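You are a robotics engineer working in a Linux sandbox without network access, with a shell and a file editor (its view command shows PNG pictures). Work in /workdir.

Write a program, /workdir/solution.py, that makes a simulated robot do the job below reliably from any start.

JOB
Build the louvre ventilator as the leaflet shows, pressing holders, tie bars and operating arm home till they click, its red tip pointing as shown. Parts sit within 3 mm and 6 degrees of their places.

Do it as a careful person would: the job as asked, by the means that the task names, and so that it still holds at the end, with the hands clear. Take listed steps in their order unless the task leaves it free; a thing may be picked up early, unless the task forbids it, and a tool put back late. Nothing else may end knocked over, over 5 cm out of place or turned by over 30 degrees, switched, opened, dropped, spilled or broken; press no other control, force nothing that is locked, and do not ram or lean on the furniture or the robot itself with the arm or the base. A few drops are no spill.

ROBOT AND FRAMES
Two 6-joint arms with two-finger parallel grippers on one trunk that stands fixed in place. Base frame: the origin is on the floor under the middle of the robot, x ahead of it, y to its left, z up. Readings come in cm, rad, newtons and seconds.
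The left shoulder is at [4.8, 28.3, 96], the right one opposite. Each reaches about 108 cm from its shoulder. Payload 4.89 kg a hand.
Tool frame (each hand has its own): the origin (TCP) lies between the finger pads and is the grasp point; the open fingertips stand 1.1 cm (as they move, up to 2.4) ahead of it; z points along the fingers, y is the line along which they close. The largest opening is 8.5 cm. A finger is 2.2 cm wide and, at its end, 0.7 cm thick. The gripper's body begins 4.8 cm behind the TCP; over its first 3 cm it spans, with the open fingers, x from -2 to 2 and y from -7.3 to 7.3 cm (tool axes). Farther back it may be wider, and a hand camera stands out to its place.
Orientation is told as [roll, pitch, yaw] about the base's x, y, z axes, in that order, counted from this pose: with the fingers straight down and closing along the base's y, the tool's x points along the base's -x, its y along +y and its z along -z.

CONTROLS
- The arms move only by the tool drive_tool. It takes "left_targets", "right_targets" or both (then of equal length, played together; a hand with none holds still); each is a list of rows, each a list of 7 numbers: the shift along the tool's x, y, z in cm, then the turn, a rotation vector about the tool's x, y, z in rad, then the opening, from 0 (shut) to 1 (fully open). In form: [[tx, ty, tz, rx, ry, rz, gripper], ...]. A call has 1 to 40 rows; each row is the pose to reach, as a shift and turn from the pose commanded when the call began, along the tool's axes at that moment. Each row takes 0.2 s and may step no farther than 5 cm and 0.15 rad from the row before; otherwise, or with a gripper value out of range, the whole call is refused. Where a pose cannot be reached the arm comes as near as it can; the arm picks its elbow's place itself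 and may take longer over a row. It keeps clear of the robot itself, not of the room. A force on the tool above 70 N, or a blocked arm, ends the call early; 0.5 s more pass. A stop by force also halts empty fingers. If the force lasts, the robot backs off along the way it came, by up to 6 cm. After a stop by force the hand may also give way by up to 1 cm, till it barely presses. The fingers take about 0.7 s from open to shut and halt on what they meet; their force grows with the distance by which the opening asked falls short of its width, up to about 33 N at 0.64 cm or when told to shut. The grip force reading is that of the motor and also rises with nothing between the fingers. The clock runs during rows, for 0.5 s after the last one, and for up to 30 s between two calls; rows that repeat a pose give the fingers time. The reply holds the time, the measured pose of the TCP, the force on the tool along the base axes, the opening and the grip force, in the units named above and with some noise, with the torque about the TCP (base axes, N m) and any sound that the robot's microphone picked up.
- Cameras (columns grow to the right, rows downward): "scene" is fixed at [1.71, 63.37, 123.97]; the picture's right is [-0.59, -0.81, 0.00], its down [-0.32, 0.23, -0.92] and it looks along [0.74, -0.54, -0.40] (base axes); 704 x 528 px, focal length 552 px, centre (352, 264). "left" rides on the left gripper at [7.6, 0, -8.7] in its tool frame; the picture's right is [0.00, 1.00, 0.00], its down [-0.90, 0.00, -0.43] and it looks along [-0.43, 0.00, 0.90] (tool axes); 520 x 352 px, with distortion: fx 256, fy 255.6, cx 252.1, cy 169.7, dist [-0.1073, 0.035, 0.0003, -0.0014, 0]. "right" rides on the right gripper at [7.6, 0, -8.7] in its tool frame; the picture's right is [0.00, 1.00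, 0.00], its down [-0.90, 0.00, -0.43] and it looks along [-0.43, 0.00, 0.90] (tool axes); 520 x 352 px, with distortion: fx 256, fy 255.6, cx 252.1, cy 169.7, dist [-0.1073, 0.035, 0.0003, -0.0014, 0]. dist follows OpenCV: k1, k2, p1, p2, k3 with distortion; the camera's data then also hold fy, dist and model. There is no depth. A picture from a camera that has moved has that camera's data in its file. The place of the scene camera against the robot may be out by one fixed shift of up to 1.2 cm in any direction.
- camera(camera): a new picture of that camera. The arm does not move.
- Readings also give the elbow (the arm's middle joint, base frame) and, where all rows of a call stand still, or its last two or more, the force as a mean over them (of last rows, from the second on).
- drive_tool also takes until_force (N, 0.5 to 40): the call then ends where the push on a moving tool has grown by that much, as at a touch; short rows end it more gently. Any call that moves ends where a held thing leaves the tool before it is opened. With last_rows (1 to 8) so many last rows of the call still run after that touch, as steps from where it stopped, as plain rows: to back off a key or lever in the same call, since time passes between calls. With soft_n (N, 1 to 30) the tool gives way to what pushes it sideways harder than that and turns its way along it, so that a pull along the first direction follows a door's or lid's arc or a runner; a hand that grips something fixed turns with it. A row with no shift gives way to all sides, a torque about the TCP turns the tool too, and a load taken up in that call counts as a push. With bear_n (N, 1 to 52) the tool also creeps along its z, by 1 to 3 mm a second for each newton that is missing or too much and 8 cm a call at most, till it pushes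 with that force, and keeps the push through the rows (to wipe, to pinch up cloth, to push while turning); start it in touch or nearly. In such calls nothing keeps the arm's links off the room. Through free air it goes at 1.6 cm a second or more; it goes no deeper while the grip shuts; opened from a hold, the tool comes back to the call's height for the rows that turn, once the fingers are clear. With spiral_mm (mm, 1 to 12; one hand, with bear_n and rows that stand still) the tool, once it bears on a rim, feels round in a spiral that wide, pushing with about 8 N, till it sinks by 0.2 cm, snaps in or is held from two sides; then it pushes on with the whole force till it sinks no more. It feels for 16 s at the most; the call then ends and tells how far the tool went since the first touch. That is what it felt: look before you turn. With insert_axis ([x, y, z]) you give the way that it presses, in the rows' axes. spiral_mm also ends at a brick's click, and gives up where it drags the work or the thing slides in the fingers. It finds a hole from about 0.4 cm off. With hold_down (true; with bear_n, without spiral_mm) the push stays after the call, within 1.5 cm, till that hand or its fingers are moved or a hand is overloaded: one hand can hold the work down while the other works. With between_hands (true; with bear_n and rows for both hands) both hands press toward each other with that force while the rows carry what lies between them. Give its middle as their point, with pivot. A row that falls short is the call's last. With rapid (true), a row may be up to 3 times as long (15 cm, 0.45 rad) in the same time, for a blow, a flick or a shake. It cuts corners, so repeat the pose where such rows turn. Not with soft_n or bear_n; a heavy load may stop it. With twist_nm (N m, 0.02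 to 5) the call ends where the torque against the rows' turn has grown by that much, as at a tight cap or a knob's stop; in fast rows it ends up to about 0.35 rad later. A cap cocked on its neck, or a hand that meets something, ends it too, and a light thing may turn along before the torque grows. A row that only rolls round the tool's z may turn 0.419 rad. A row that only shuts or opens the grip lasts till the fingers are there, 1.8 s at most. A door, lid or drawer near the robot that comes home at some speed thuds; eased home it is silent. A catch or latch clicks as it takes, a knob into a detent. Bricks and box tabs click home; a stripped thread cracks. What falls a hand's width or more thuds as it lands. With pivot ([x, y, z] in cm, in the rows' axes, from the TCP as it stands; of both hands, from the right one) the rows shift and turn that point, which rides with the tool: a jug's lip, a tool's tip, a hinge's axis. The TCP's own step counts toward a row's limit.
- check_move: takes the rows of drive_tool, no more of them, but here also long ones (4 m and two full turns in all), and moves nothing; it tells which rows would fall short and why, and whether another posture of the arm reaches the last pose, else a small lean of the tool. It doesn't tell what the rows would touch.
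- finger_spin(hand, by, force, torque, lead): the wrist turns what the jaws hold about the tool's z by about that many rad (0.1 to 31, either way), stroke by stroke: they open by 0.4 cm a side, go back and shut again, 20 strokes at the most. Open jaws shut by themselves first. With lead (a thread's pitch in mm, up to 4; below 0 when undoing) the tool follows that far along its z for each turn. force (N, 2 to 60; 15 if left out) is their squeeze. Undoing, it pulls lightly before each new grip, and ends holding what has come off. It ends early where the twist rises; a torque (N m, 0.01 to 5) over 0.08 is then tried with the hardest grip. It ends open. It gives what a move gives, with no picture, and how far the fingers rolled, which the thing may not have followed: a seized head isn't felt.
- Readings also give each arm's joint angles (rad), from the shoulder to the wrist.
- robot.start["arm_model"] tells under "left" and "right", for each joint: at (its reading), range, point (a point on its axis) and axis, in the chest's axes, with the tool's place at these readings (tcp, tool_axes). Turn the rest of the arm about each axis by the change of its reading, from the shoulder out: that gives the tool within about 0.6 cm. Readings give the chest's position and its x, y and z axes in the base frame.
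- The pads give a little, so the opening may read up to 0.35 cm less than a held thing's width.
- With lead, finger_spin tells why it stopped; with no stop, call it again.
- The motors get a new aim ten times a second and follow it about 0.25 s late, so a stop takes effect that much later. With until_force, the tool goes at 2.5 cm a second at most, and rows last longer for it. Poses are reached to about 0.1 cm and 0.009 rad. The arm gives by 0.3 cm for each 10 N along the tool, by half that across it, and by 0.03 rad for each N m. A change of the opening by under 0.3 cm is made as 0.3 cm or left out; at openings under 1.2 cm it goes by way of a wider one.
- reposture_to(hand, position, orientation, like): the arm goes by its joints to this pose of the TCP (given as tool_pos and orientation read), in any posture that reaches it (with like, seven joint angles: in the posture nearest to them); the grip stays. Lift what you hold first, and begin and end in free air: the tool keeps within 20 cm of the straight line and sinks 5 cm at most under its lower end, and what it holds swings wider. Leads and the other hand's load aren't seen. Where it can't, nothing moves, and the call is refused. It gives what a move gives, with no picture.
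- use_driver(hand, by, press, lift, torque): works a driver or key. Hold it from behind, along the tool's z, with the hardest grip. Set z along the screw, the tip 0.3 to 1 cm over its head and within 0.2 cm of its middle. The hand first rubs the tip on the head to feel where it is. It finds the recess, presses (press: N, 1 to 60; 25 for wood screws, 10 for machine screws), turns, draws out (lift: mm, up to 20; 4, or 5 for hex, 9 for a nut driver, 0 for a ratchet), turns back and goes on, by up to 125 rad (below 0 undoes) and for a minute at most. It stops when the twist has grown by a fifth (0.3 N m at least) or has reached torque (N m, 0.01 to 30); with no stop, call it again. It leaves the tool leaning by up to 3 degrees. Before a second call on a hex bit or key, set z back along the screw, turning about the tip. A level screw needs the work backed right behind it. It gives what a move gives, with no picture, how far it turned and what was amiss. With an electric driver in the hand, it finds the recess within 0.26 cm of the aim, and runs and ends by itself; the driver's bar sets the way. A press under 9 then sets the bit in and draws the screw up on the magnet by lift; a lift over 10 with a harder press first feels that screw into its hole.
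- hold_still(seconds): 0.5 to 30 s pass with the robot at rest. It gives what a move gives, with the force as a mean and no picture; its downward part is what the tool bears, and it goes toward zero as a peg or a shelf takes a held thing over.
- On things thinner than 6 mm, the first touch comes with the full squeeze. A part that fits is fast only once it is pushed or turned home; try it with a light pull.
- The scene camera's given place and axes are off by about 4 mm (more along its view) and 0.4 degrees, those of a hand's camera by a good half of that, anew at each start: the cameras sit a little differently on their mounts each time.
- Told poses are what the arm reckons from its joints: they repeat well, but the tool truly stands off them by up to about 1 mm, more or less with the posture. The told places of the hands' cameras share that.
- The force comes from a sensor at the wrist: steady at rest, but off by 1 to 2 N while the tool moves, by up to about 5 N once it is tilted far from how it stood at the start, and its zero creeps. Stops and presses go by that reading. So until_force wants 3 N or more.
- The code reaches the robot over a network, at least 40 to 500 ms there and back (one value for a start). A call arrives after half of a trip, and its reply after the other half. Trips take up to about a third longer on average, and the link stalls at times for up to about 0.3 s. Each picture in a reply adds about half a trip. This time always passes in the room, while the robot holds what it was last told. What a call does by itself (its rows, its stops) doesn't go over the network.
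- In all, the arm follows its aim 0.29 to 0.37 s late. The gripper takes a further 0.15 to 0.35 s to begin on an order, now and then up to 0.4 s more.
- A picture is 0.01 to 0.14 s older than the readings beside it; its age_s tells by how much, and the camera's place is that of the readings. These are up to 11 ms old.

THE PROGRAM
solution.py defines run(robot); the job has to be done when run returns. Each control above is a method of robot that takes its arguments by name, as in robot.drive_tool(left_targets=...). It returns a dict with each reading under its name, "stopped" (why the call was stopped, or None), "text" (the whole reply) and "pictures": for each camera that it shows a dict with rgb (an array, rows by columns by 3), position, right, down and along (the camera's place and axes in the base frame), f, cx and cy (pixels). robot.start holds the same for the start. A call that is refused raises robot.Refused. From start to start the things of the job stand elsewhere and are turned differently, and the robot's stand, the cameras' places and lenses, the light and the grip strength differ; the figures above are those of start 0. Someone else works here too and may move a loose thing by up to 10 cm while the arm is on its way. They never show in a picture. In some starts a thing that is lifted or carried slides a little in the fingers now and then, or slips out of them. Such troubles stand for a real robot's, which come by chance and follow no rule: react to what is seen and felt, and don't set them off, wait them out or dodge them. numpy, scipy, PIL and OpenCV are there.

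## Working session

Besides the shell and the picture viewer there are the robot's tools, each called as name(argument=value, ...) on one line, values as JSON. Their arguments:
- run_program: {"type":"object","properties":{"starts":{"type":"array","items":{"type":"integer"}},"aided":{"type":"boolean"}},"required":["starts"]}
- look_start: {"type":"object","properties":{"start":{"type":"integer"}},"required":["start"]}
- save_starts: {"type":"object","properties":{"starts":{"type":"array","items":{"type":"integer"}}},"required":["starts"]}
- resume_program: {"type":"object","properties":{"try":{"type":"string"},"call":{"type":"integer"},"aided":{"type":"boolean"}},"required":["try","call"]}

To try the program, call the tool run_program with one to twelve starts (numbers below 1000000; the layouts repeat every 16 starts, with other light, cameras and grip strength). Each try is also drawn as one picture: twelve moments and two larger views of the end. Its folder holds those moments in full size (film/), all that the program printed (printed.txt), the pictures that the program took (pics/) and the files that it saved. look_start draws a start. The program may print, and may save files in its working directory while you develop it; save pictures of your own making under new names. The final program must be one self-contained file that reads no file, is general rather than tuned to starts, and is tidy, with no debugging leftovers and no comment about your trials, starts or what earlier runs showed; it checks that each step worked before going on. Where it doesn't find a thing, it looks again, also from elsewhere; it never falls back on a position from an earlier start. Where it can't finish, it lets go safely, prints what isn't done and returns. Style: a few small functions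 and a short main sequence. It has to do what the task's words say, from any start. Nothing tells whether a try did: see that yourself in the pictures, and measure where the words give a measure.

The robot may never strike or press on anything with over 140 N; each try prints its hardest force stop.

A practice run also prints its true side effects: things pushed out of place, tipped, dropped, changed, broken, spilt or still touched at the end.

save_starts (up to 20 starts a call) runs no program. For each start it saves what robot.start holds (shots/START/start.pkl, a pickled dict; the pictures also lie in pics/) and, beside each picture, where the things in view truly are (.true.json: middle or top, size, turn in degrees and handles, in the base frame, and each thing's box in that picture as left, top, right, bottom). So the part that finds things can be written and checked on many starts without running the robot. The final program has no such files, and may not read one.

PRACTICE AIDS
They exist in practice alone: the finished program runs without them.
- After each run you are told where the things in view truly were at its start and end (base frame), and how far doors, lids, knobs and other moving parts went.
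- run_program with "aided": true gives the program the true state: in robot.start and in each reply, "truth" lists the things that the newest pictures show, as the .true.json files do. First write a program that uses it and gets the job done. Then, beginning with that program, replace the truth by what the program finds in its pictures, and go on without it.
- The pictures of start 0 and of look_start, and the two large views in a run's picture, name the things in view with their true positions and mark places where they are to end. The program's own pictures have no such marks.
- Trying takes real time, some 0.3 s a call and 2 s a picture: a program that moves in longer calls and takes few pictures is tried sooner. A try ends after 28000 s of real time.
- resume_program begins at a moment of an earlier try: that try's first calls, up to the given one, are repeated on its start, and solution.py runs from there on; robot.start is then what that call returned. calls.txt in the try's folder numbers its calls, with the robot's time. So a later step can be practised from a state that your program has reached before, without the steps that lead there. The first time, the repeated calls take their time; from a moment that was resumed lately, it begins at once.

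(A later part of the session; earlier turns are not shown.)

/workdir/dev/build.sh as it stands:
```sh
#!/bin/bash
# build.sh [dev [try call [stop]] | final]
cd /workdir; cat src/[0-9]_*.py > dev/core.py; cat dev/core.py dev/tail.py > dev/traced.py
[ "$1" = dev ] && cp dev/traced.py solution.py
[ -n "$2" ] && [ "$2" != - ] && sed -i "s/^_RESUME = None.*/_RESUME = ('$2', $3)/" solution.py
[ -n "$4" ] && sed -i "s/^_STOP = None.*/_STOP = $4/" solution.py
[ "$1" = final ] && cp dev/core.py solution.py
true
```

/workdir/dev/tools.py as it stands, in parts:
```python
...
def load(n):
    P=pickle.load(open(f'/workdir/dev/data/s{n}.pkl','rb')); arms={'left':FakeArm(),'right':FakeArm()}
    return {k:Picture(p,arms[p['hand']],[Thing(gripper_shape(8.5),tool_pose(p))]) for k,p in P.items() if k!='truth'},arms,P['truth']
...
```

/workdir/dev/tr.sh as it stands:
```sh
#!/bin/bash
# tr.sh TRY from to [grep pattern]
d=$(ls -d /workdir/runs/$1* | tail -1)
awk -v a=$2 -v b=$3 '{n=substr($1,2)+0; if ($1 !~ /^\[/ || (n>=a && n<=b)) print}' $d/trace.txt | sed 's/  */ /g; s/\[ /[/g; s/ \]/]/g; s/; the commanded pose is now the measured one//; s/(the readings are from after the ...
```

resume_program(try="019_start1", call=552, aided=true)

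```text
start 1: the program ran to its end; ended at 1185 s after 44 calls; force stops 0; side effects: none; picture: runs/020_start1/film.png
truly, at the start (base frame, cm): frosted slat middle [75.6, 48.1, 78.6], turned -80.0 degrees; frosted slat middle [76.3, 44.2, 78.6], turned -80.0 degrees; frosted slat middle [77.1, 40.2, 78.6], turned -80.0 degrees; frosted slat middle [77.8, 36.3, 78.6], turned -80.0 degrees; frosted slat middle [78.5, 32.4, 78.6], turned -80.0 degrees; blade holder middle [70.9, -19.2, 80.0], turned -93.0 degrees; blade holder middle [70.7, -23.8, 80.0], turned -93.0 degrees; blade holder middle [75.9, -19.4, 80.0], turned -93.0 degrees; blade holder middle [75.7, -24.0, 80.0], turned -93.0 degrees; blade holder middle [80.9, -19.7, 80.0], turned -93.0 degrees; blade holder middle [80.7, -24.3, 80.0], turned -93.0 degrees; blade holder middle [85.9, -19.9, 80.0], turned -93.0 degrees; blade holder middle [85.7, -24.5, 80.0], turned -93.0 degrees; blade holder middle [90.9, -20.2, 80.0], turned -93.0 degrees; blade holder middle [90.7, -24.8, 80.0], turned -93.0 degrees; tie bar middle [97.5, -31.3, 74.5], turned 0.0 degrees
truly, at the end (base frame, cm): frosted slat middle [77.0, 18.4, 80.4], turned -90.0 degrees; frosted slat middle [77.0, 11.7, 80.4], turned -90.0 degrees; frosted slat middle [77.0, 5.0, 80.4], turned -90.0 degrees; frosted slat middle [77.0, -1.7, 80.4], turned -90.0 degrees; frosted slat middle [77.0, -8.3, 80.4], turned -90.0 degrees; blade holder middle [88.3, 18.4, 80.1], turned -90.0 degrees; blade holder middle [88.4, 11.7, 80.1], turned -90.0 degrees; blade holder middle [88.3, -1.7, 80.1], turned -90.0 degrees; blade holder middle [88.4, 5.0, 80.1], turned -90.0 degrees; blade holder middle [65.8, 18.4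, 80.1], turned -90.0 degrees; blade holder middle [88.3, -8.4, 80.1], turned -90.0 degrees; blade holder middle [65.7, 5.0, 80.1], turned -90.0 degrees; blade holder middle [65.8, 11.7, 80.1], turned -90.0 degrees; blade holder middle [65.7, -8.3, 80.1], turned -90.0 degrees; blade holder middle [65.8, -1.7, 80.1], turned -90.0 degrees; tie bar middle [97.5, -31.3, 74.5], turned 0.0 degrees
calls 596 t 1185 real 75 cpu 3
```

```bash
cd /workdir && dev/tr.sh 020 552 700 . 190
```

```text
[552] choose ('right', array([58.91, -27.86, 74. , 0. , 0. , 66.03]), 'hold', array([0., 0., 3., 0., 0., 0.]), 0.0) 0.0s
[554] drive r [58.89 -27.91 89.5 -0.12 0.3 66.29] miss [-0.02 -0.05 0.08] F [-0.4 -0.3 0.3] [0.04 -0.05 0.01] w 8.52 
[555] fit operating arm p1/1 n142 s0.74 w0.70 [58.91 -27.81 74. 0. 0. 65.79] d [0. 0.04 0. 0. 0. -0.24] 
[556] drive r [59.01 -27.77 89.53 -0.07 -0.16 65.78] miss [0.1 0.04 0.03] F [-0.3 -0.7 0.1] [0.09 -0.04 0.02] w 2.76 
[557] drive r [58.81 -27.85 77.48 -0.24 0.3 65.78] miss [-0.1 -0.04 -0.02] F [-0.6 -0.8 0.7] [0.11 -0.1 0.03] w 2.76 
[558] drive r [58.94 -27.82 76.96 -0.07 -0.16 65.83] miss [0.03 -0.01 -0.04] F [-0.6 -0.6 0.8] [0.08 -0.1 0.04] w 2.76 
[559] drive r [58.94 -27.83 76.97 0.03 -0.2 65.83] miss [0. -0.01 0.01] F [-0.5 -0.5 0.6] [0.09 -0.08 0.04] w 1.60 
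[560] drive r [58.96 -27.82 90.01 -0.07 -0.16 65.83] miss [-0.01 0.02 0.08] F [-0.4 -0.6 -0.5] [0.08 -0.05 0.] w 1.60 
[560] take 0.1s
[561] drive r [72.11 -15.98 90.08 0.12 -0.4 0.11] miss [0.04 -0.04 0.02] F [-1. -0.8 -0.2] [0.1 -0.15 0.03] w 1.60 
[562] fit frame p1/1 n520 s0.56 w0.53 [76.94 5.12 74. 0. 0. 0.02] d [-0.12 0.06 0. 0. 0. -0.] 
[562] fit frame p1/1 n520 s0.56 w0.53 [76.94 5.12 74. 0. 0. 0.01] d [-0.12 0.06 0. 0. 0. -0.01] 
[564] drive l [75.88 4.81 104.52 -37.12 0.96 -91.9] miss [-0.04 0.01 -0.01] F [-0.6 1. -1.1] [-0.25 -0.06 0.03] w 8.52 
[564] watcher True 0.1s
[565] drive r [71.95 -15.87 90.06 -0. 0.11 0.11] miss [-0. 0.01 0.] F [-0.4 -0.6 -0.3] [0.09 -0.04 0.01] w 1.60 
[566] fit frame p1/1 n503 s0.54 w0.51 [76.98 5.13 74. 0. 0. 0.02] d [0.04 0.01 0. 0. 0. -0.] 
[566] fit frame p1/1 n503 s0.54 w0.51 [76.98 5.13 74. 0. 0. 0.01] d [0.04 0.01 0. 0. 0. -0.02] 
[567] fit frame p1/1 n468 s0.48 w0.42 [76.99 5.09 74.04 -0.01 -0. 0.01] d [0.02 -0.03 0.04 -0.01 -0. -0.01] 
[567] fit operating arm p2/2 n209 s0.52 w0.34 [71.73 -15.82 86.94 -0. 1.69 0.11] d [-0.21 0.05 -0.16 -0. 1.57 0.] 
[567] fit operating arm p2/2 n209 s0.58 w0.55 [71.76 -15.82 87.17 -0.01 4.07 0.11] d [-0.18 0.05 0.06 -0.01 3.96 0.] 
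[567] measure_hold 0.523600219448965 0.1s
[568] drive r [71.94 -15.95 90.02 -0.02 -4.13 -0.29] miss [-0.03 -0.02 0.02] F [-0.2 -0.6 0.] [0.07 -0.02 0.04] w 1.60 
[569] fit frame p1/1 n483 s0.56 w0.52 [76.98 5.13 74. 0. 0. 0.02] d [0. 0. 0. 0. 0. -0.] 
[569] fit frame p1/1 n483 s0.56 w0.52 [76.97 5.14 74. 0. 0. 0.06] d [-0. 0.01 0. 0. 0. 0.04] 
[570] fit frame p1/1 n466 s0.49 w0.42 [76.99 5.08 74.03 -0.01 -0. 0.03] d [0.02 -0.05 0.03 -0.01 -0. 0.] 
[570] fit operating arm p2/2 n198 s0.56 w0.53 [71.92 -15.89 87.14 -0. -0.03 -0.29] d [-0.04 0.01 0.02 0. 0.14 0.] 
[570] fit operating arm p2/2 n198 s0.57 w0.53 [71.92 -15.89 87.14 0. 0.05 -0.29] d [-0.04 0.01 0.03 0. 0.22 0.] 
[570] measure_hold 0.04159815267446601 0.1s
[571] drive r [72.02 -12.96 82.66 -0.1 -4.01 0.17] miss [0.02 -0.03 -0.02] F [-0.4 -0.5 0.2] [0.06 -0.05 0.03] w 1.60 
[571] line_up 1.2s
[572] drive r [71.96 -12.91 82.02 -0.1 -4.01 0.17] miss [-0.04 0.02 -0.01] F [-0.6 -0.2 0.6] [0.02 -0.06 0.03] w 1.60 
[573] drive r [71.99 -12.94 81.37 -0.19 -4.01 -0.29] miss [-0.01 -0.01 -0.06] F [-1. -1.9 0.] [0.04 -0.06 0.04] w 1.60 
[574] drive r [71.99 -12.95 81.17 0.3 -3.9 0.17] miss [-0.01 -0.02 0.09] F [-0.7 -1.2 0.3] [0.07 -0.11 0.04] w 1.60 
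[574] feel_in 0.0s
[575] drive r [72.09 -12.93 81.19 0.3 -3.9 0.17] miss [0.1 0.02 0.02] F [-0.5 -0.6 0.1] [0.09 -0.07 0.02] w 2.31 
[576] drive r [71.99 -12.98 89.97 0.3 -3.9 0.17] miss [-0.1 -0.05 -0.03] F [-0.5 -0.4 -0.1] [0.07 -0.08 0.02] w 2.31 
[577] drive r [71.99 -12.98 89.96 0.3 -3.9 0.17] miss [0. 0. -0.01] F [-0.5 -0.3 0.] [0.06 -0.08 0.02] w 8.48 
[578] fit frame p1/1 n855 s0.48 w0.45 [76.98 5.09 74. 0. 0. 0.02] d [0. -0.04 0. 0. 0. -0.] 
[578] fit frame p1/1 n855 s0.49 w0.46 [76.98 5.09 74. 0. 0. 0.06] d [0.01 -0.04 0. 0. 0. 0.04] 
[579] fit frame p1/1 n471 s0.42 w0.39 [77. 5.09 74.02 -0.01 0.01 0.04] d [0.02 -0. 0.02 -0.01 0.01 0.02] 
[579] fit operating arm p1/2 n145 s0.63 w0.62 [71.98 -12.91 77.8 0. 0.53 -0.73] d [-0.01 0. 0.2 -0. 0.53 -0.75] 
[579] is_seated True 0.0s
[580] drive r [72.55 -12.88 89.98 0.1 -4.3 -0.17] miss [0.02 0.03 0.02] F [-0.7 -0.7 -0.1] [0.11 -0.11 0.01] w 1.33 
[581] drive r [72.47 -12.86 82.33 0.1 -4.3 -0.17] miss [-0.06 0.05 0.01] F [-0.7 -0.9 0.3] [0.14 -0.09 0.05] w 1.33 
[582] drive r [72.48 -12.85 82.35 0.01 -4.01 0.17] miss [0.01 0.01 0.02] F [-0.5 -0.5 0.4] [0.07 -0.08 0.03] w 0.00 
[583] drive r [72.49 -12.92 81.96 0.01 -4.01 0.17] miss [-0.03 -0.03 -0.04] F [-0.6 -0.5 0.7] [0.07 -0.08 0.04] w 0.00 
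[584] drive r [72.57 -12.9 81.8 0.13 -4.01 0.17] miss [0.05 0.01 0.19] F [-1. 0.2 4.6] [0.07 -0.03 0.04] w 0.00 
[585] drive r [72.6 -12.88 81.78 -0.25 -3.95 -0.29] miss [0.06 0.03 0.33] F [-2.5 0.9 10.5] [0.17 0.1 0.03] w 0.00 
[586] drive r [72.54 -12.9 81.76 0.25 -4.53 0.23] miss [-0.01 0. 0.33] F [-3.7 0.7 17.3] [0.17 0.14 0.04] w 0.00 
[587] TEXT heard: snap
[587] drive r [72.57 -12.86 81.68 0. -4.18 0.] miss [0.04 0.05 0.27] F [-3.8 0.9 22.3] [0.11 0.17 0.04] w 0.00 
[588] drive r [72.48 -12.98 81.68 -0.23 -4.13 0.] miss [-0.09 -0.12 -1.11] F [-0.5 0. 1.1] [0.09 -0.09 0.03] w 0.00 
[588] push_down True 0.0s
[589] drive r [72.47 -12.98 81.7 -0.23 -4.13 0.] miss [-0.01 0. 0.02] F [-0.8 -0.4 1.] [0.06 -0.09 0.02] w 1.20 
[590] drive r [72.55 -12.95 89.98 -0.23 -4.13 0.] miss [0.08 0.03 -0.05] F [-0.4 -0.5 -0.5] [0.07 -0.07 0.01] w 1.20 
[590] press_home True 0.0s
[591] drive r [72.55 -12.95 89.97 -0.23 -4.13 0.] miss [0. 0. -0.01] F [-0.5 -0.4 -0.4] [0.06 -0.07 0.01] w 8.52 
[592] fit frame p1/1 n829 s0.50 w0.44 [76.99 5.11 74. 0. 0. 0.02] d [0.01 0.02 0. 0. 0. -0.] 
[592] fit frame p1/1 n829 s0.50 w0.44 [77. 5.11 74. 0. 0. -0.05] d [0.02 0.02 0. 0. 0. -0.07] 
[593] fit frame p1/1 n481 s0.46 w0.40 [76.99 5.09 73.99 0.01 -0. 0.03] d [0. -0.02 -0.01 0.01 -0. 0.] 
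[593] fit operating arm p2/2 n155 s0.66 w0.63 [71.97 -12.91 77.74 -0. -0.2 -0.4] d [-0.02 -0.02 -0.06 -0.01 -0.73 0.33] 
[593] is_seated True 0.0s
[593] FILLED operating arm [71.97 -12.91 77.74 -0. -0.2 -0.4] t 1173
[595] drive l [52.03 51.99 105.96 -0.11 0.12 -0.23] miss [0.03 -0.01 -0.04] F [0.2 0.1 0.4] [-0.02 0.02 0.] w 8.52 
[596] drive r [51.94 -51.98 106.01 0.06 -0.11 0.06] miss [-0.06 0.02 0.01] F [-0.5 -0.2 -0.2] [0.04 -0.06 0.03] w 8.52 
```

View /workdir/runs/020_start1/film.png

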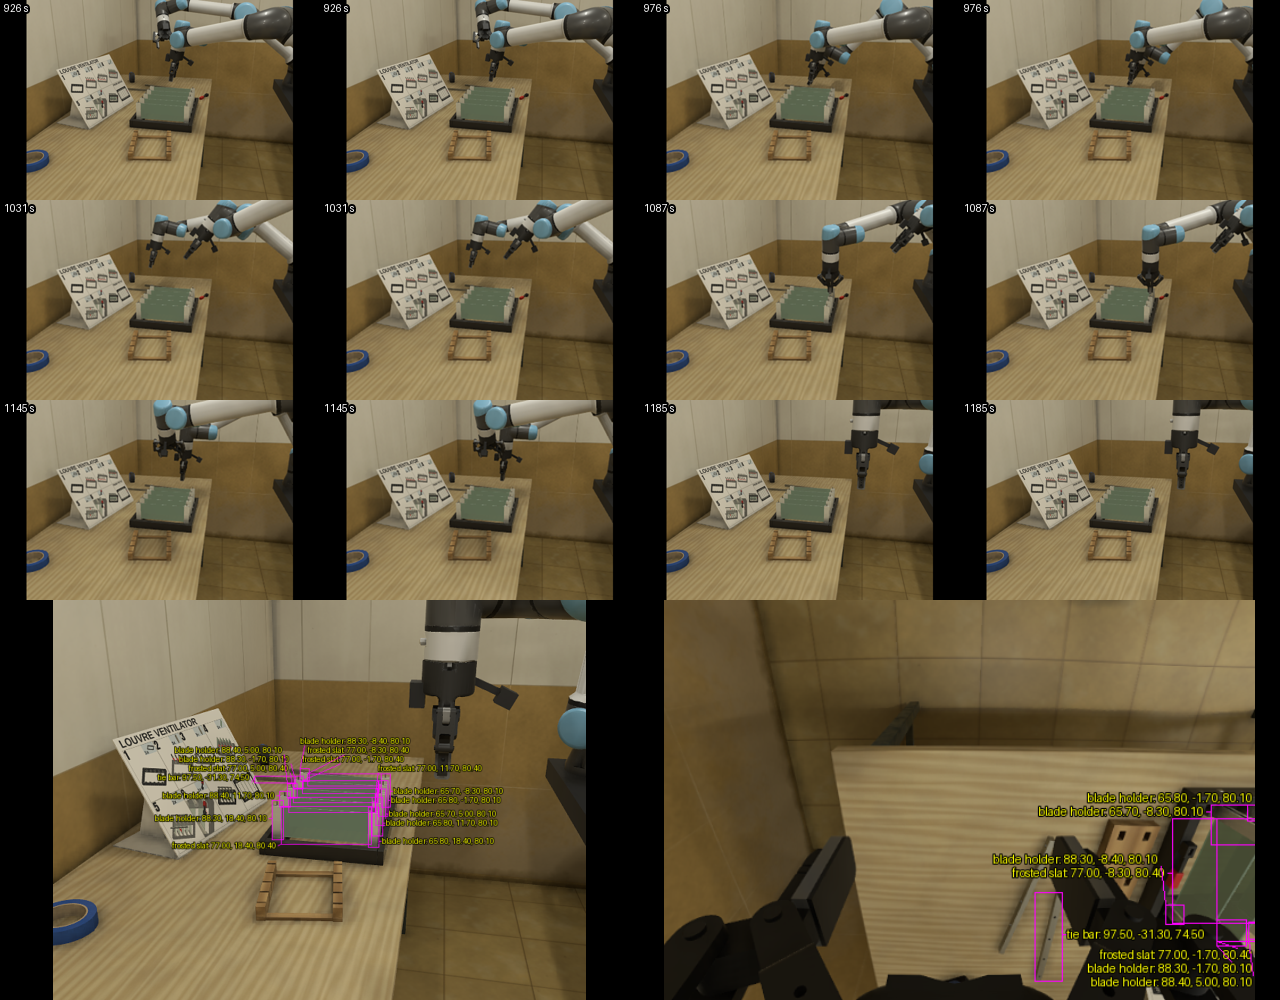

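```bash
cd /workdir && ls runs/020_start1/pics runs/020_start1/film; sed -n '468,480p;515,522p;548,556p' runs/020_start1/calls.txt | cut -c1-150; wc -l runs/0{16,19,20}_start1/calls.txt; python3 - <<'EOF'
import pickle,numpy as np
s,rec=pickle.load(open('/workdir/runs/019_start1/record.pkl','rb'))
for k,(n,kw,r) in enumerate(rec):
    if r.get('truth') and k%12==0 or k==len(rec)-1:
        print(472+k+1,[(np.round(t['centre'],1).tolist()) for t in r.get('truth') or [] if 'bar' in t['name']])
EOF
```

```text
runs/020_start1/film:
00_926s.png
01_926s.png
02_976s.png
03_976s.png
04_1031s.png
05_1031s.png
06_1087s.png
07_1087s.png
08_1145s.png
09_1145s.png
10_1185s.png
11_1185s.png

runs/020_start1/pics:
608_left.json
608_left.png
611_right.json
611_right.png
618_right.json
618_right.png
622_right.json
622_right.png
623_left.json
623_left.png
625_right.json
625_right.png
626_left.json
626_left.png
635_right.json
635_right.png
636_left.json
636_left.png
649_right.json
649_right.png
650_left.json
650_left.png
468 921.6 s drive_tool
469 923.5 s drive_tool
470 925.9 s drive_tool
471 926.1 s camera
472 926.4 s camera
473 930.7 s drive_tool
474 933.6 s drive_tool
475 933.8 s camera
476 935.8 s drive_tool
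477 941.9 s drive_tool
478 943.4 s drive_tool
479 945.2 s drive_tool
480 947.8 s drive_tool
515 1022.1 s drive_tool
516 1024.0 s drive_tool
517 1026.2 s drive_tool
518 1026.4 s camera
519 1026.9 s camera
520 1031.5 s drive_tool
521 1033.1 s drive_tool
522 1033.3 s camera
548 1088.7 s drive_tool
549 1090.6 s drive_tool
550 1092.8 s drive_tool
551 1093.0 s camera
552 1093.6 s camera
553 1097.6 s drive_tool
554 1101.5 s drive_tool
555 1101.7 s camera
556 1103.6 s drive_tool
  482 runs/016_start1/calls.txt
  570 runs/019_start1/calls.txt
  596 runs/020_start1/calls.txt
 1648 total
473 [[97.5, -31.3, 74.5]]
485 [[97.5, -31.3, 74.5]]
497 [[97.5, -31.3, 74.5]]
509 [[97.5, -31.3, 74.5]]
521 [[97.5, -31.3, 74.5]]
533 [[61.2, 5.0, 90.3]]
545 [[65.8, 5.0, 85.0]]
557 [[65.7, 5.0, 84.9]]
569 [[65.7, 5.0, 84.9]]
570 [[65.7, 5.0, 84.9]]
```

```bash
cd /workdir && dev/build.sh dev
```

```text
(no output)
```

run_program(starts=[2,4,5,8,10,14], aided=true)

```text
start 2: the program ran to its end; ended at 669 s after 360 calls; force stops 0; side effects: vent blade5 is still touched; picture: runs/021_start2/film.png
truly, at the start (base frame, cm): frosted slat middle [91.5, 41.6, 78.6], turned -110.0 degrees; frosted slat middle [90.1, 37.8, 78.6], turned -110.0 degrees; frosted slat middle [88.8, 34.0, 78.6], turned -110.0 degrees; frosted slat middle [87.4, 30.3, 78.6], turned -110.0 degrees; frosted slat middle [86.0, 26.5, 78.6], turned -110.0 degrees; blade holder middle [71.3, -26.1, 80.0], turned -92.0 degrees; blade holder middle [71.1, -30.7, 80.0], turned -92.0 degrees; blade holder middle [76.2, -26.3, 80.0], turned -92.0 degrees; blade holder middle [76.1, -30.9, 80.0], turned -92.0 degrees; blade holder middle [81.2, -26.5, 80.0], turned -92.0 degrees; blade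 holder middle [81.1, -31.1, 80.0], turned -92.0 degrees; blade holder middle [86.2, -26.7, 80.0], turned -92.0 degrees; blade holder middle [86.1, -31.3, 80.0], turned -92.0 degrees; blade holder middle [91.2, -26.9, 80.0], turned -92.0 degrees; blade holder middle [91.1, -31.5, 80.0], turned -92.0 degrees; tie bar middle [77.6, -37.7, 74.5], turned -2.0 degrees
truly, at the end (base frame, cm): frosted slat middle [91.5, 41.6, 78.6], turned -110.0 degrees; frosted slat middle [90.1, 37.8, 78.6], turned -110.0 degrees; frosted slat middle [88.8, 34.0, 78.6], turned -110.0 degrees; frosted slat middle [87.4, 30.3, 78.6], turned -110.0 degrees; frosted slat middle [52.1, 52.0, 103.3], turned -90.0 degrees; blade holder middle [88.9, 13.4, 80.2], turned -90.0 degrees; blade holder middle [88.4, 6.7, 80.1], turned -91.0 degrees; blade holder middle [88.4, -6.7, 80.1], turned -90.0 degrees; blade holder middle [88.4, 0.0, 80.1], turned -91.0 degrees; blade holder middle [65.6, 13.4, 80.1], turned -90.0 degrees; blade holder middle [88.4, -13.4, 80.1], turned -90.0 degrees; blade holder middle [65.8, 0.1, 80.1], turned -90.0 degrees; blade holder middle [65.8, 6.8, 80.1], turned -90.0 degrees; blade holder middle [65.8, -13.3, 80.1], turned -90.0 degrees; blade holder middle [65.7, -6.6, 80.1], turned -90.0 degrees; tie bar middle [77.6, -37.7, 74.5], turned -2.0 degrees
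Stopped: the slat jams in its holders. Not done: slat 1, slat 2, slat 3, slat 4, slat 5, far tie bar, near tie bar, operating arm
calls 360 t 668 real 591 cpu 34

start 4: the program ran to its end; ended at 664 s after 321 calls; force stops 0; side effects: vent clip10 is still touched; picture: runs/021_start4/film.png
truly, at the start (base frame, cm): frosted slat middle [89.3, 35.1, 78.6], turned -116.0 degrees; frosted slat middle [87.6, 31.5, 78.6], turned -116.0 degrees; frosted slat middle [85.9, 27.9, 78.6], turned -116.0 degrees; frosted slat middle [84.1, 24.3, 78.6], turned -116.0 degrees; frosted slat middle [82.4, 20.7, 78.6], turned -116.0 degrees; blade holder middle [70.2, -30.1, 80.0], turned -85.0 degrees; blade holder middle [70.6, -34.7, 80.0], turned -85.0 degrees; blade holder middle [75.1, -29.6, 80.0], turned -85.0 degrees; blade holder middle [75.6, -34.2, 80.0], turned -85.0 degrees; blade holder middle [80.1, -29.2, 80.0], turned -85.0 degrees; blade holder middle [80.5, -33.7, 80.0], turned -85.0 degrees; blade holder middle [85.1, -28.7, 80.0], turned -85.0 degrees; blade holder middle [85.5, -33.3, 80.0], turned -85.0 degrees; blade holder middle [90.1, -28.2, 80.0], turned -85.0 degrees; blade holder middle [90.5, -32.8, 80.0], turned -85.0 degrees; tie bar middle [81.2, -51.2, 74.5], turned -10.0 degrees
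truly, at the end (base frame, cm): frosted slat middle [89.3, 35.1, 78.6], turned -116.0 degrees; frosted slat middle [87.6, 31.5, 78.6], turned -116.0 degrees; frosted slat middle [85.9, 27.9, 78.6], turned -116.0 degrees; frosted slat middle [84.1, 24.3, 78.6], turned -116.0 degrees; frosted slat middle [82.4, 20.7, 78.6], turned -116.0 degrees; blade holder middle [88.3, 1.8, 80.1], turned -90.0 degrees; blade holder middle [88.3, 8.5, 80.1], turned -90.0 degrees; blade holder middle [88.1, -11.6, 80.1], turned -91.0 degrees; blade holder middle [88.3, -4.9, 80.1], turned -90.0 degrees; blade holder middle [65.7, 8.5, 80.1], turned -90.0 degrees; blade holder middle [88.3, -18.3, 80.1], turned -90.0 degrees; blade holder middle [65.7, -4.9, 80.1], turned -90.0 degrees; blade holder middle [65.7, 1.8, 80.1], turned -90.0 degrees; blade holder middle [90.1, -28.2, 80.0], turned -85.0 degrees; blade holder middle [50.2, -52.0, 102.8], turned -90.0 degrees; tie bar middle [81.2, -51.2, 74.5], turned -10.0 degrees
Stopped: the holder does not go in. Not done: holder 9, holder 10, slat 1, slat 2, slat 3, slat 4, slat 5, far tie bar, near tie bar, operating arm
calls 321 t 664 real 571 cpu 30

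start 5: the program ran to its end; ended at 995 s after 460 calls; force stops 0; side effects: vent blade4 is still touched; picture: runs/021_start5/film.png
truly, at the start (base frame, cm): frosted slat middle [82.8, 41.2, 78.6], turned -68.0 degrees; frosted slat middle [84.3, 37.4, 78.6], turned -68.0 degrees; frosted slat middle [85.8, 33.7, 78.6], turned -68.0 degrees; frosted slat middle [87.3, 30.0, 78.6], turned -68.0 degrees; frosted slat middle [88.8, 26.3, 78.6], turned -68.0 degrees; blade holder middle [75.4, -23.8, 80.0], turned -87.0 degrees; blade holder middle [75.7, -28.4, 80.0], turned -87.0 degrees; blade holder middle [80.4, -23.6, 80.0], turned -87.0 degrees; blade holder middle [80.7, -28.1, 80.0], turned -87.0 degrees; blade holder middle [85.4, -23.3, 80.0], turned -87.0 degrees; blade holder middle [85.7, -27.9, 80.0], turned -87.0 degrees; blade holder middle [90.4, -23.1, 80.0], turned -87.0 degrees; blade holder middle [90.7, -27.7, 80.0], turned -87.0 degrees; blade holder middle [95.4, -22.8, 80.0], turned -87.0 degrees; blade holder middle [95.7, -27.4, 80.0], turned -87.0 degrees; tie bar middle [87.0, -35.4, 74.5], turned 175.0 degrees
truly, at the end (base frame, cm): frosted slat middle [77.8, 19.6, 80.4], turned -105.0 degrees; frosted slat middle [76.0, 13.1, 80.4], turned -105.0 degrees; frosted slat middle [74.3, 6.9, 80.4], turned -105.0 degrees; frosted slat middle [52.1, 52.1, 103.1], turned -90.0 degrees; frosted slat middle [89.5, 27.8, 78.6], turned -78.0 degrees; blade holder middle [88.7, 16.7, 80.1], turned -105.0 degrees; blade holder middle [86.9, 10.2, 80.1], turned -105.0 degrees; blade holder middle [83.6, -2.8, 80.2], turned -106.0 degrees; blade holder middle [85.2, 4.0, 80.1], turned -105.0 degrees; blade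 holder middle [66.9, 22.6, 80.1], turned -105.0 degrees; blade holder middle [81.6, -9.2, 80.1], turned -105.0 degrees; blade holder middle [63.3, 9.9, 80.1], turned -105.0 degrees; blade holder middle [65.1, 16.2, 80.1], turned -105.0 degrees; blade holder middle [59.8, -3.2, 80.1], turned -105.0 degrees; blade holder middle [61.5, 3.2, 80.1], turned -105.0 degrees; tie bar middle [87.0, -35.4, 74.5], turned 175.0 degrees
Stopped: the slat jams in its holders. Not done: slat 4, slat 5, far tie bar, near tie bar, operating arm
calls 460 t 994 real 892 cpu 39

start 8: the program ran to its end; ended at 948 s after 433 calls; force stops 0; side effects: none; picture: runs/021_start8/film.png
truly, at the start (base frame, cm): frosted slat middle [80.0, 47.0, 78.6], turned -69.0 degrees; frosted slat middle [81.4, 43.2, 78.6], turned -69.0 degrees; frosted slat middle [82.9, 39.5, 78.6], turned -69.0 degrees; frosted slat middle [84.3, 35.8, 78.6], turned -69.0 degrees; frosted slat middle [85.8, 32.0, 78.6], turned -69.0 degrees; blade holder middle [70.5, -21.4, 80.0], turned -84.0 degrees; blade holder middle [71.0, -26.0, 80.0], turned -84.0 degrees; blade holder middle [75.5, -20.9, 80.0], turned -84.0 degrees; blade holder middle [76.0, -25.5, 80.0], turned -84.0 degrees; blade holder middle [80.5, -20.4, 80.0], turned -84.0 degrees; blade holder middle [80.9, -24.9, 80.0], turned -84.0 degrees; blade holder middle [85.4, -19.8, 80.0], turned -84.0 degrees; blade holder middle [85.9, -24.4, 80.0], turned -84.0 degrees; blade holder middle [90.4, -19.3, 80.0], turned -84.0 degrees; blade holder middle [90.9, -23.9, 80.0], turned -84.0 degrees; tie bar middle [77.5, -32.0, 74.5], turned 0.0 degrees
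truly, at the end (base frame, cm): frosted slat middle [77.1, 18.4, 80.4], turned -90.0 degrees; frosted slat middle [77.0, 11.7, 80.4], turned -90.0 degrees; frosted slat middle [77.2, 5.0, 81.0], turned -90.0 degrees; frosted slat middle [84.3, 35.8, 78.6], turned -69.0 degrees; frosted slat middle [85.8, 32.0, 78.6], turned -69.0 degrees; blade holder middle [88.4, 18.4, 80.1], turned -90.0 degrees; blade holder middle [88.9, 5.0, 80.2], turned -90.0 degrees; blade holder middle [88.3, 11.7, 80.1], turned -90.0 degrees; blade holder middle [88.3, -1.7, 80.1], turned -90.0 degrees; blade holder middle [65.8, 18.4, 80.1], turned -90.0 degrees; blade holder middle [88.2, -8.4, 80.1], turned -91.0 degrees; blade holder middle [65.4, 5.0, 80.1], turned -90.0 degrees; blade holder middle [65.8, 11.7, 80.1], turned -90.0 degrees; blade holder middle [65.7, -8.4, 80.1], turned -90.0 degrees; blade holder middle [65.7, -1.7, 80.1], turned -90.0 degrees; tie bar middle [77.5, -32.0, 74.5], turned 0.0 degrees
Stopped: the slat is not where it was. Not done: slat 3, slat 4, slat 5, far tie bar, near tie bar, operating arm
calls 433 t 948 real 823 cpu 38

start 10: the program ran to its end; ended at 152 s after 71 calls; force stops 0; side effects: none; picture: runs/021_start10/film.png
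truly, at the start (base frame, cm): frosted slat middle [82.6, 54.5, 78.6], turned -113.0 degrees; frosted slat middle [81.0, 50.8, 78.6], turned -113.0 degrees; frosted slat middle [79.5, 47.1, 78.6], turned -113.0 degrees; frosted slat middle [77.9, 43.4, 78.6], turned -113.0 degrees; frosted slat middle [76.3, 39.8, 78.6], turned -113.0 degrees; blade holder middle [82.3, -17.8, 80.0], turned -84.0 degrees; blade holder middle [82.8, -22.4, 80.0], turned -84.0 degrees; blade holder middle [87.3, -17.3, 80.0], turned -84.0 degrees; blade holder middle [87.8, -21.9, 80.0], turned -84.0 degrees; blade holder middle [92.3, -16.8, 80.0], turned -84.0 degrees; blade holder middle [92.8, -21.4, 80.0], turned -84.0 degrees; blade holder middle [97.3, -16.2, 80.0], turned -84.0 degrees; blade holder middle [97.7, -20.8, 80.0], turned -84.0 degrees; blade holder middle [102.2, -15.7, 80.0], turned -84.0 degrees; blade holder middle [102.7, -20.3, 80.0], turned -84.0 degrees; tie bar middle [86.5, -32.0, 74.5], turned 11.0 degrees
truly, at the end (base frame, cm): frosted slat middle [82.6, 54.5, 78.6], turned -113.0 degrees; frosted slat middle [81.0, 50.8, 78.6], turned -113.0 degrees; frosted slat middle [79.5, 47.1, 78.6], turned -113.0 degrees; frosted slat middle [77.9, 43.4, 78.6], turned -113.0 degrees; frosted slat middle [76.3, 39.8, 78.6], turned -113.0 degrees; blade holder middle [93.4, 23.4, 80.1], turned -91.0 degrees; blade holder middle [82.8, -22.4, 80.0], turned -84.0 degrees; blade holder middle [87.3, -17.3, 80.0], turned -84.0 degrees; blade holder middle [87.8, -21.9, 80.0], turned -84.0 degrees; blade holder middle [92.3, -16.8, 80.0], turned -84.0 degrees; blade holder middle [92.8, -21.4, 80.0], turned -84.0 degrees; blade holder middle [97.3, -16.2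, 80.0], turned -84.0 degrees; blade holder middle [97.7, -20.8, 80.0], turned -84.0 degrees; blade holder middle [102.2, -15.7, 80.0], turned -84.0 degrees; blade holder middle [102.7, -20.3, 80.0], turned -84.0 degrees; tie bar middle [86.5, -32.0, 74.5], turned 11.0 degrees
Stopped: no way to bring a holder to its place. Not done: holder 2, holder 3, holder 4, holder 5, holder 6, holder 7, holder 8, holder 9, holder 10, slat 1, slat 2, slat 3, slat 4, slat 5, far tie bar, near tie bar, operating arm
calls 71 t 152 real 109 cpu 18

start 14: the program ran to its end; ended at 803 s after 431 calls; force stops 0; side effects: vent blade2 is still touched; picture: runs/021_start14/film.png
truly, at the start (base frame, cm): frosted slat middle [71.8, 44.7, 78.6], turned -95.0 degrees; frosted slat middle [71.5, 40.7, 78.6], turned -95.0 degrees; frosted slat middle [71.1, 36.7, 78.6], turned -95.0 degrees; frosted slat middle [70.8, 32.7, 78.6], turned -95.0 degrees; frosted slat middle [70.5, 28.7, 78.6], turned -95.0 degrees; blade holder middle [70.3, -20.8, 80.0], turned -84.0 degrees; blade holder middle [70.8, -25.4, 80.0], turned -84.0 degrees; blade holder middle [75.2, -20.3, 80.0], turned -84.0 degrees; blade holder middle [75.7, -24.8, 80.0], turned -84.0 degrees; blade holder middle [80.2, -19.7, 80.0], turned -84.0 degrees; blade holder middle [80.7, -24.3, 80.0], turned -84.0 degrees; blade holder middle [85.2, -19.2, 80.0], turned -84.0 degrees; blade holder middle [85.7, -23.7, 80.0], turned -84.0 degrees; blade holder middle [90.1, -18.6, 80.0], turned -84.0 degrees; blade holder middle [90.6, -23.2, 80.0], turned -84.0 degrees; tie bar middle [86.8, -31.3, 74.5], turned 2.0 degrees
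truly, at the end (base frame, cm): frosted slat middle [71.8, 44.7, 78.6], turned -95.0 degrees; frosted slat middle [52.4, 52.1, 103.1], turned -90.0 degrees; frosted slat middle [77.5, 20.3, 80.4], turned -94.0 degrees; frosted slat middle [76.8, 14.0, 80.4], turned -94.0 degrees; frosted slat middle [70.5, 28.7, 78.6], turned -95.0 degrees; blade holder middle [88.7, 19.5, 80.1], turned -94.0 degrees; blade holder middle [88.1, 6.1, 80.2], turned -94.0 degrees; blade holder middle [88.2, 13.0, 80.1], turned -94.0 degrees; blade holder middle [87.1, -0.5, 80.1], turned -94.0 degrees; blade holder middle [66.1, 21.3, 80.1], turned -95.0 degrees; blade holder middle [86.6, -7.2, 80.1], turned -94.0 degrees; blade holder middle [64.9, 7.9, 80.1], turned -95.0 degrees; blade holder middle [65.5, 14.8, 80.2], turned -94.0 degrees; blade holder middle [64.0, -5.4, 80.1], turned -94.0 degrees; blade holder middle [64.5, 1.2, 80.1], turned -95.0 degrees; tie bar middle [86.8, -31.3, 74.5], turned 2.0 degrees
Stopped: the slat jams in its holders. Not done: slat 3, slat 4, slat 5, far tie bar, near tie bar, operating arm
calls 431 t 803 real 733 cpu 38
```

```bash
cd /workdir; for s in 2 4 5 8 10 14; do echo == $s; grep -E "!!|locate" runs/021_start$s/trace.txt | grep -v "^\[2[0-9]\] \|^\[1[0-9]\] " | sed 's/  */ /g' | cut -c1-130; grep FILLED runs/021_start$s/trace.txt | awk '{printf "%s ", $1}'; echo; done
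```

```text
== 2
[40] locate block True [ 81.18 -28.75 74. 0. 0. 177.74] 4.1s
[40] locate rack True [ 88.75 34.02 74. 0. 0. 159.98] 2.3s
[40] locate operating arm True [ 66.24 -23.17 74. 0. 0. -112.21] 1.1s
[40] locate tie bar True [ 84.57 -43.13 74. 0. 0. 175.09] 1.1s
[40] locate tie bar True [ 77.65 -37.64 74. 0. 0. 177.59] 1.1s
[357] !! slide_down Trouble the slat jams in its holders
[357] !! fill Trouble the slat jams in its holders
[70] [100] [127] [154] [182] [212] [241] [268] [302] [330] 
== 4
[40] locate block True [ 80.32 -31.46 74. 0. 0. 5.34] 4.2s
[40] locate rack True [ 85.91 27.88 74. 0. 0. 154.38] 2.5s
[40] locate operating arm True [ 62.94 -27.21 74. 0. 0. -109.98] 1.3s
[40] locate tie bar True [ 87.24 -42.94 74. 0. 0. -0.7 ] 1.0s
[40] locate tie bar True [ 81.16 -51.15 74. 0. 0. 169.6 ] 1.0s
[319] !! feel_in Trouble the holder does not go in
[319] !! fill Trouble the holder does not go in
[69] [97] [127] [155] [182] [212] [240] [268] 
== 5
[40] locate block True [ 85.59 -25.63 74. 0. 0. 2.83] 4.2s
[40] locate rack True [85.76 33.7 74. 0. 0. 21.89] 2.5s
[40] locate operating arm True [ 61.94 -24.96 74. 0. 0. -71.34] 1.1s
[40] locate tie bar True [ 89.84 -49.2 74. 0. 0. 143.58] 1.1s
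[40] locate tie bar True [ 87.05 -35.45 74. 0. 0. 175.11] 1.2s
[457] !! slide_down Trouble the slat jams in its holders
[457] !! fill Trouble the slat jams in its holders
[69] [98] [127] [157] [185] [215] [242] [269] [296] [324] [358] [394] [429] 
== 8
[40] locate block True [ 80.64 -22.62 74. 0. 0. 6.22] 4.6s
[40] locate rack True [82.85 39.48 74. 0. 0. 21.11] 2.4s
[40] locate operating arm True [ 62.75 -19.27 74. 0. 0. -107.36] 1.5s
[40] locate tie bar True [ 74.31 -38.61 74. 0. 0. 8.19] 1.1s
[40] locate tie bar True [ 77.47 -32.03 74. 0. 0. 0.07] 1.2s
[430] !! is_seated Moved the slat is not where it was
[430] !! fill Moved the slat is not where it was
[71] [100] [128] [156] [186] [215] [243] [271] [298] [327] [361] [396] 
== 10
[39] locate block True [ 92.52 -19.07 74. 0. 0. 6.09] 3.8s
[39] locate rack True [ 79.52 47.15 74. 0. 0. 156.94] 1.9s
[39] locate operating arm True [ 69.2 -19.38 74. 0. 0. 69.91] 1.1s
[39] locate tie bar True [ 86.49 -32.01 74. 0. 0. 10.84] 1.0s
[39] locate tie bar True [ 86.65 -44.21 74. 0. 0. 4.45] 1.1s
[68] !! fill Trouble no way to bring a holder to its place
[68] 
== 14
[40] locate block True [ 80.33 -21.99 74. 0. 0. 6.27] 4.8s
[40] locate rack True [ 71.02 36.59 74. 0. 0. 175.21] 2.2s
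[40] locate operating arm True [ 64.6 -25.76 74. 0. 0. 138.64] 1.5s
[40] locate tie bar True [ 85.27 -44.46 74. 0. 0. 15.11] 1.0s
[40] locate tie bar True [ 86.76 -31.3 74. 0. 0. 1.82] 1.1s
[428] !! slide_down Trouble the slat jams in its holders
[428] !! fill Trouble the slat jams in its holders
[69] [100] [130] [157] [186] [216] [243] [274] [301] [329] [364] [399] 
```

```bash
cd /workdir && cat > dev/moves.py <<'EOF'
"""moves.py TRY: lists the true moves of things between replies (aided tries)"""
import pickle,sys,glob,numpy as np
f=glob.glob(f'/workdir/runs/{sys.argv[1]}')[-1]
s,rec=pickle.load(open(f+'/record.pkl','rb'))
print([ (t['name'],list(t.keys())) for t in s['truth'][:1]])
EOF
python3 dev/moves.py 021_start5; python3 - <<'EOF'
import pickle
s,rec=pickle.load(open('/workdir/runs/021_start5/record.pkl','rb'))
print(s['truth'][0]); print([t['name'] for t in s['truth']])
EOF
```

```text
[('frosted slat', ['name', 'centre', 'size', 'yaw', 'tilt', 'foot_top_z'])]
{'name': 'frosted slat', 'centre': [82.8, 41.2, 78.6], 'size': [0.4, 22.0, 7.6], 'yaw': -68.0, 'tilt': 0, 'foot_top_z': [74.8, 82.4]}
['frosted slat', 'frosted slat', 'frosted slat', 'frosted slat', 'frosted slat', 'blade holder', 'blade holder', 'blade holder', 'blade holder', 'blade holder', 'blade holder', 'blade holder', 'blade holder', 'blade holder', 'blade holder', 'tie bar']
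```

```bash
cd /workdir && dev/tr.sh 021_start2 330 360 . 175; dev/tr.sh 021_start2 41 70 "fit holder|snap|FILLED|push" 175
```

```text
[330] fit frame p1/1 n1345 s0.68 w0.65 [77.05 0.04 74.05 0.04 0.01 -0.1] d [-0.1 -0.12 0.05 0.04 0.01 -0.08] 
[330] fit holder p2/2 n231 s0.72 w0.71 [65.84 -13.24 74.6 -0.01 -0.11 179.97] d [0. 0. 0. -0.01 0.18 -0.] ERR [0.13 0.16 -0.] 0
[330] is_seated True 0.0s
[330] FILLED holder 10 [65.84 -13.24 74.6 -0.01 -0.11 179.97] t 609
[330] choose ('left', array([86.01, 26.5 , 74.8 , 0. , 0. , 159.98]), 'hold', array([0. , 0. , 6.6, 0. , 0. , 180.]), 3.1) 0.3s
[331] drive l [86.04 26.43 89.37 -0.26 -0.21 -20.23] miss [0.03 -0.07 -0.05] F [-0.3 -0.5 0.1] [0.06 -0.04 0.] w 8.51 
[332] fit rack p1/1 n235 s0.79 w0.68 [88.8 34.06 74. 0. 0. 159.92] d [0.05 0.05 0. 0. 0. -0.06] 
[332] fit slat p1/1 n40 s0.83 w0.79 [86.05 26.55 74.8 0. 0. 159.89] d [-0.01 -0. 0. 0. 0. -0.03] ERR [0.05 0.05 0.] 0
[333] drive l [86.03 26.59 89.41 -0.18 0.19 -20.23] miss [-0.02 0.04 0.04] F [-0.3 -0.4 -0.2] [0.06 -0.05 0.] w 1.55 
[334] drive l [86.09 26.54 81.83 0.19 0.18 -19.94] miss [0.04 -0.01 -0.07] F [-0.5 0.1 0.] [-0.02 -0.08 0.01] w 1.55 
[335] drive l [86.06 26.56 81.43 0.01 -0.31 -19.88] miss [0.01 0.01 0.03] F [-0.2 0.2 0.1] [-0.04 -0.03 0.02] w 1.55 
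[336] drive l [86.05 26.56 81.43 -0.1 -0.27 -19.88] miss [-0.01 0. 0.] F [-0.6 0. 0.3] [-0.08 -0.09 0.] w 0.40 
[337] drive l [86.07 26.57 93.65 -0.1 -0.27 -19.88] miss [0.01 -0. -0.01] F [0.1 0.1 -1.9] [-0.03 0.01 -0.01] w 0.40 
[337] take 0.1s
[338] drive l [77.19 13.54 93.59 0.29 -0.52 0.11] miss [0.01 -0. -0.04] F [0.2 0.2 -1.3] [-0.04 0.05 0.] w 0.40 
[339] fit frame p1/1 n929 s0.68 w0.68 [77.03 0.03 74. 0. 0. -0.03] d [-0.12 -0.12 0. 0. 0. 0.] 
[339] fit frame p1/1 n929 s0.69 w0.68 [77.04 0.05 74. 0. 0. -0.14] d [-0.11 -0.11 0. 0. 0. -0.12] 
[341] drive r [77.56 -1.97 104.73 36.89 0.89 91.39] miss [0.06 -0.04 0.02] F [2.7 -0.4 -0.5] [0.05 0.3 0.28] w 8.51 
[341] watcher True 0.1s
[342] drive l [77.12 13.42 93.64 -0.23 -0.29 0.11] miss [0.06 -0. 0.01] F [0.1 0.3 -1.4] [-0.05 0.01 -0.02] w 0.40 
[343] fit frame p1/1 n941 s0.67 w0.68 [77.02 0.02 74. 0. 0. -0.03] d [-0.01 -0.02 0. 0. 0. 0.] 
[343] fit frame p1/1 n941 s0.68 w0.68 [77.03 0.03 74. 0. 0. -0.12] d [0. -0. 0. 0. 0. -0.1] 
[344] fit frame p1/1 n831 s0.73 w0.70 [77.06 0.21 74.04 -0.01 -0.01 0.03] d [0.04 0.19 0.04 -0.01 -0.01 0.05] 
[344] fit slat p2/2 n85 s0.78 w0.73 [77.08 13.4 86.92 -0.23 0.07 -179.94] d [-0.03 0.01 -0.09 -0. 0.07 -0.06] ERR [-0.02 0.02 -0.08] 0
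[344] fit slat p2/2 n85 s0.77 w0.74 [77.08 13.41 86.92 -0.23 0.08 -179.94] d [-0.04 0.01 -0.09 -0. 0.08 -0.05] ERR [-0.02 0.02 -0.08] 0
[344] measure_hold 0.10950705107304658 0.1s
[345] drive l [76.99 13.37 92.24 -0.11 -0.52 0.11] miss [-0.09 -0.02 0.02] F [0.9 0.1 -0.4] [-0.02 0.02 0.01] w 0.40 
[345] line_up 0.8s
[346] drive l [77.1 13.36 91.64 0.11 -0.86 -0.4] miss [0.02 -0.03 0.07] F [0.2 0.4 2.3] [0.02 -0.41 0.04] w 0.40 
[347] drive l [77.04 13.4 91.53 0.11 -0.4 -0.] miss [-0.04 0.01 -0.04] F [0.7 -0.6 2.2] [0. -0.31 -0.04] w 0.40 
[348] drive l [77.12 13.38 91.16 0.12 -0.4 0.11] miss [0.04 -0.01 0.04] F [0.4 0. 2.5] [-0.02 -0.35 0.] w 0.40 
[349] drive l [77.13 13.37 90.92 0.12 -0.4 0.11] miss [0.05 -0.02 0.] F [0.1 -0.2 2.4] [0.01 -0.38 0.] w 0.40 
[350] drive l [77.03 13.43 90.62 -0.29 -0.4 0.11] miss [-0.05 0.04 -0.05] F [0.5 0.3 1.8] [-0.03 -0.32 0.01] w 0.40 
[351] drive l [77.08 13.4 90.42 0.17 -0.23 0.11] miss [0. 0.01 0.1] F [-0.3 0.2 2.5] [-0.07 -0.41 -0.02] w 0.40 
[351] feel_in 0.0s
[352] drive l [77.05 13.37 89.09 -0.11 -0.17 0.11] miss [-0.03 -0.02 -0.03] F [-1.2 -0.4 2.7] [0.05 -0.35 0.] w 0.40 
[353] drive l [77.08 13.41 87.7 -0.11 -0.17 -0.] miss [0. 0.02 -0.02] F [-1.1 -0.2 2.] [-0.01 -0.32 -0.01] w 0.40 
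[354] drive l [77.1 13.39 86.37 0.23 -0.52 0.] miss [0.02 -0. 0.05] F [-0.3 0.2 2.5] [-0.06 -0.36 -0.01] w 0.40 
[355] drive l [77.03 13.45 85.25 0.12 0.52 -0.11] miss [-0.05 0.06 0.33] F [-0.5 1.3 11.] [0. 0.36 -0.09] w 0.40 
[356] drive l [77.23 13.38 83.96 -0.23 -0.29 -0.17] miss [0.15 -0.01 0.14] F [1.3 1.4 12.7] [0.09 0.28 -0.06] w 0.40 
[357] drive l [77.05 13.35 91.83 -0.23 -0.8 0.17] miss [-0.18 -0.03 -0.63] F [-0.1 0.3 -2.4] [-0.05 0. -0.01] w 0.40 
[357] !! slide_down Trouble the slat jams in its holders
[357] !! fill Trouble the slat jams in its holders
[358] drive l [51.94 52. 105.88 -0.11 0.11 0.11] miss [-0.06 0. -0.12] F [0.5 -0.1 -1.4] [0.01 0.06 0.01] w 0.40 
[360] drive r [52.02 -51.96 105.96 -0.4 0.12 -0.11] miss [0.02 0.04 -0.04] F [-0.2 0. 0.3] [-0.02 -0.03 -0.01] w 8.51 
[43] fit holder p1/1 n131 s0.74 w0.60 [71.32 -26.11 74.5 0. 0. 177.42] d [0.01 0. 0. 0. 0. -0.11] ERR [0.02 -0.01 0.] 0
[54] fit holder p2/2 n202 s0.77 w0.57 [88.36 13.58 77.73 0.15 0.33 179.97] d [-0.04 0.03 0.06 0. 0.27 0.] ERR [0.09 0.07 0.03] 0
[54] fit holder p2/2 n202 s0.78 w0.61 [88.38 13.58 77.79 0.15 -1.22 179.96] d [-0.02 0.03 0.12 -0. -1.28 -0.] ERR [-0.03 0.06 0.09] 0
[64] TEXT heard: snap
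[65] push_down True 0.0s
[70] fit holder p2/2 n239 s0.73 w0.67 [88.33 13.42 74.6 0.04 0.26 179.97] d [-0. 0. 0. 0.04 -0.02 -0.] ERR [-0.04 0.01 -0.] 0
[70] FILLED holder 1 [88.33 13.42 74.6 0.04 0.26 179.97] t 157
```

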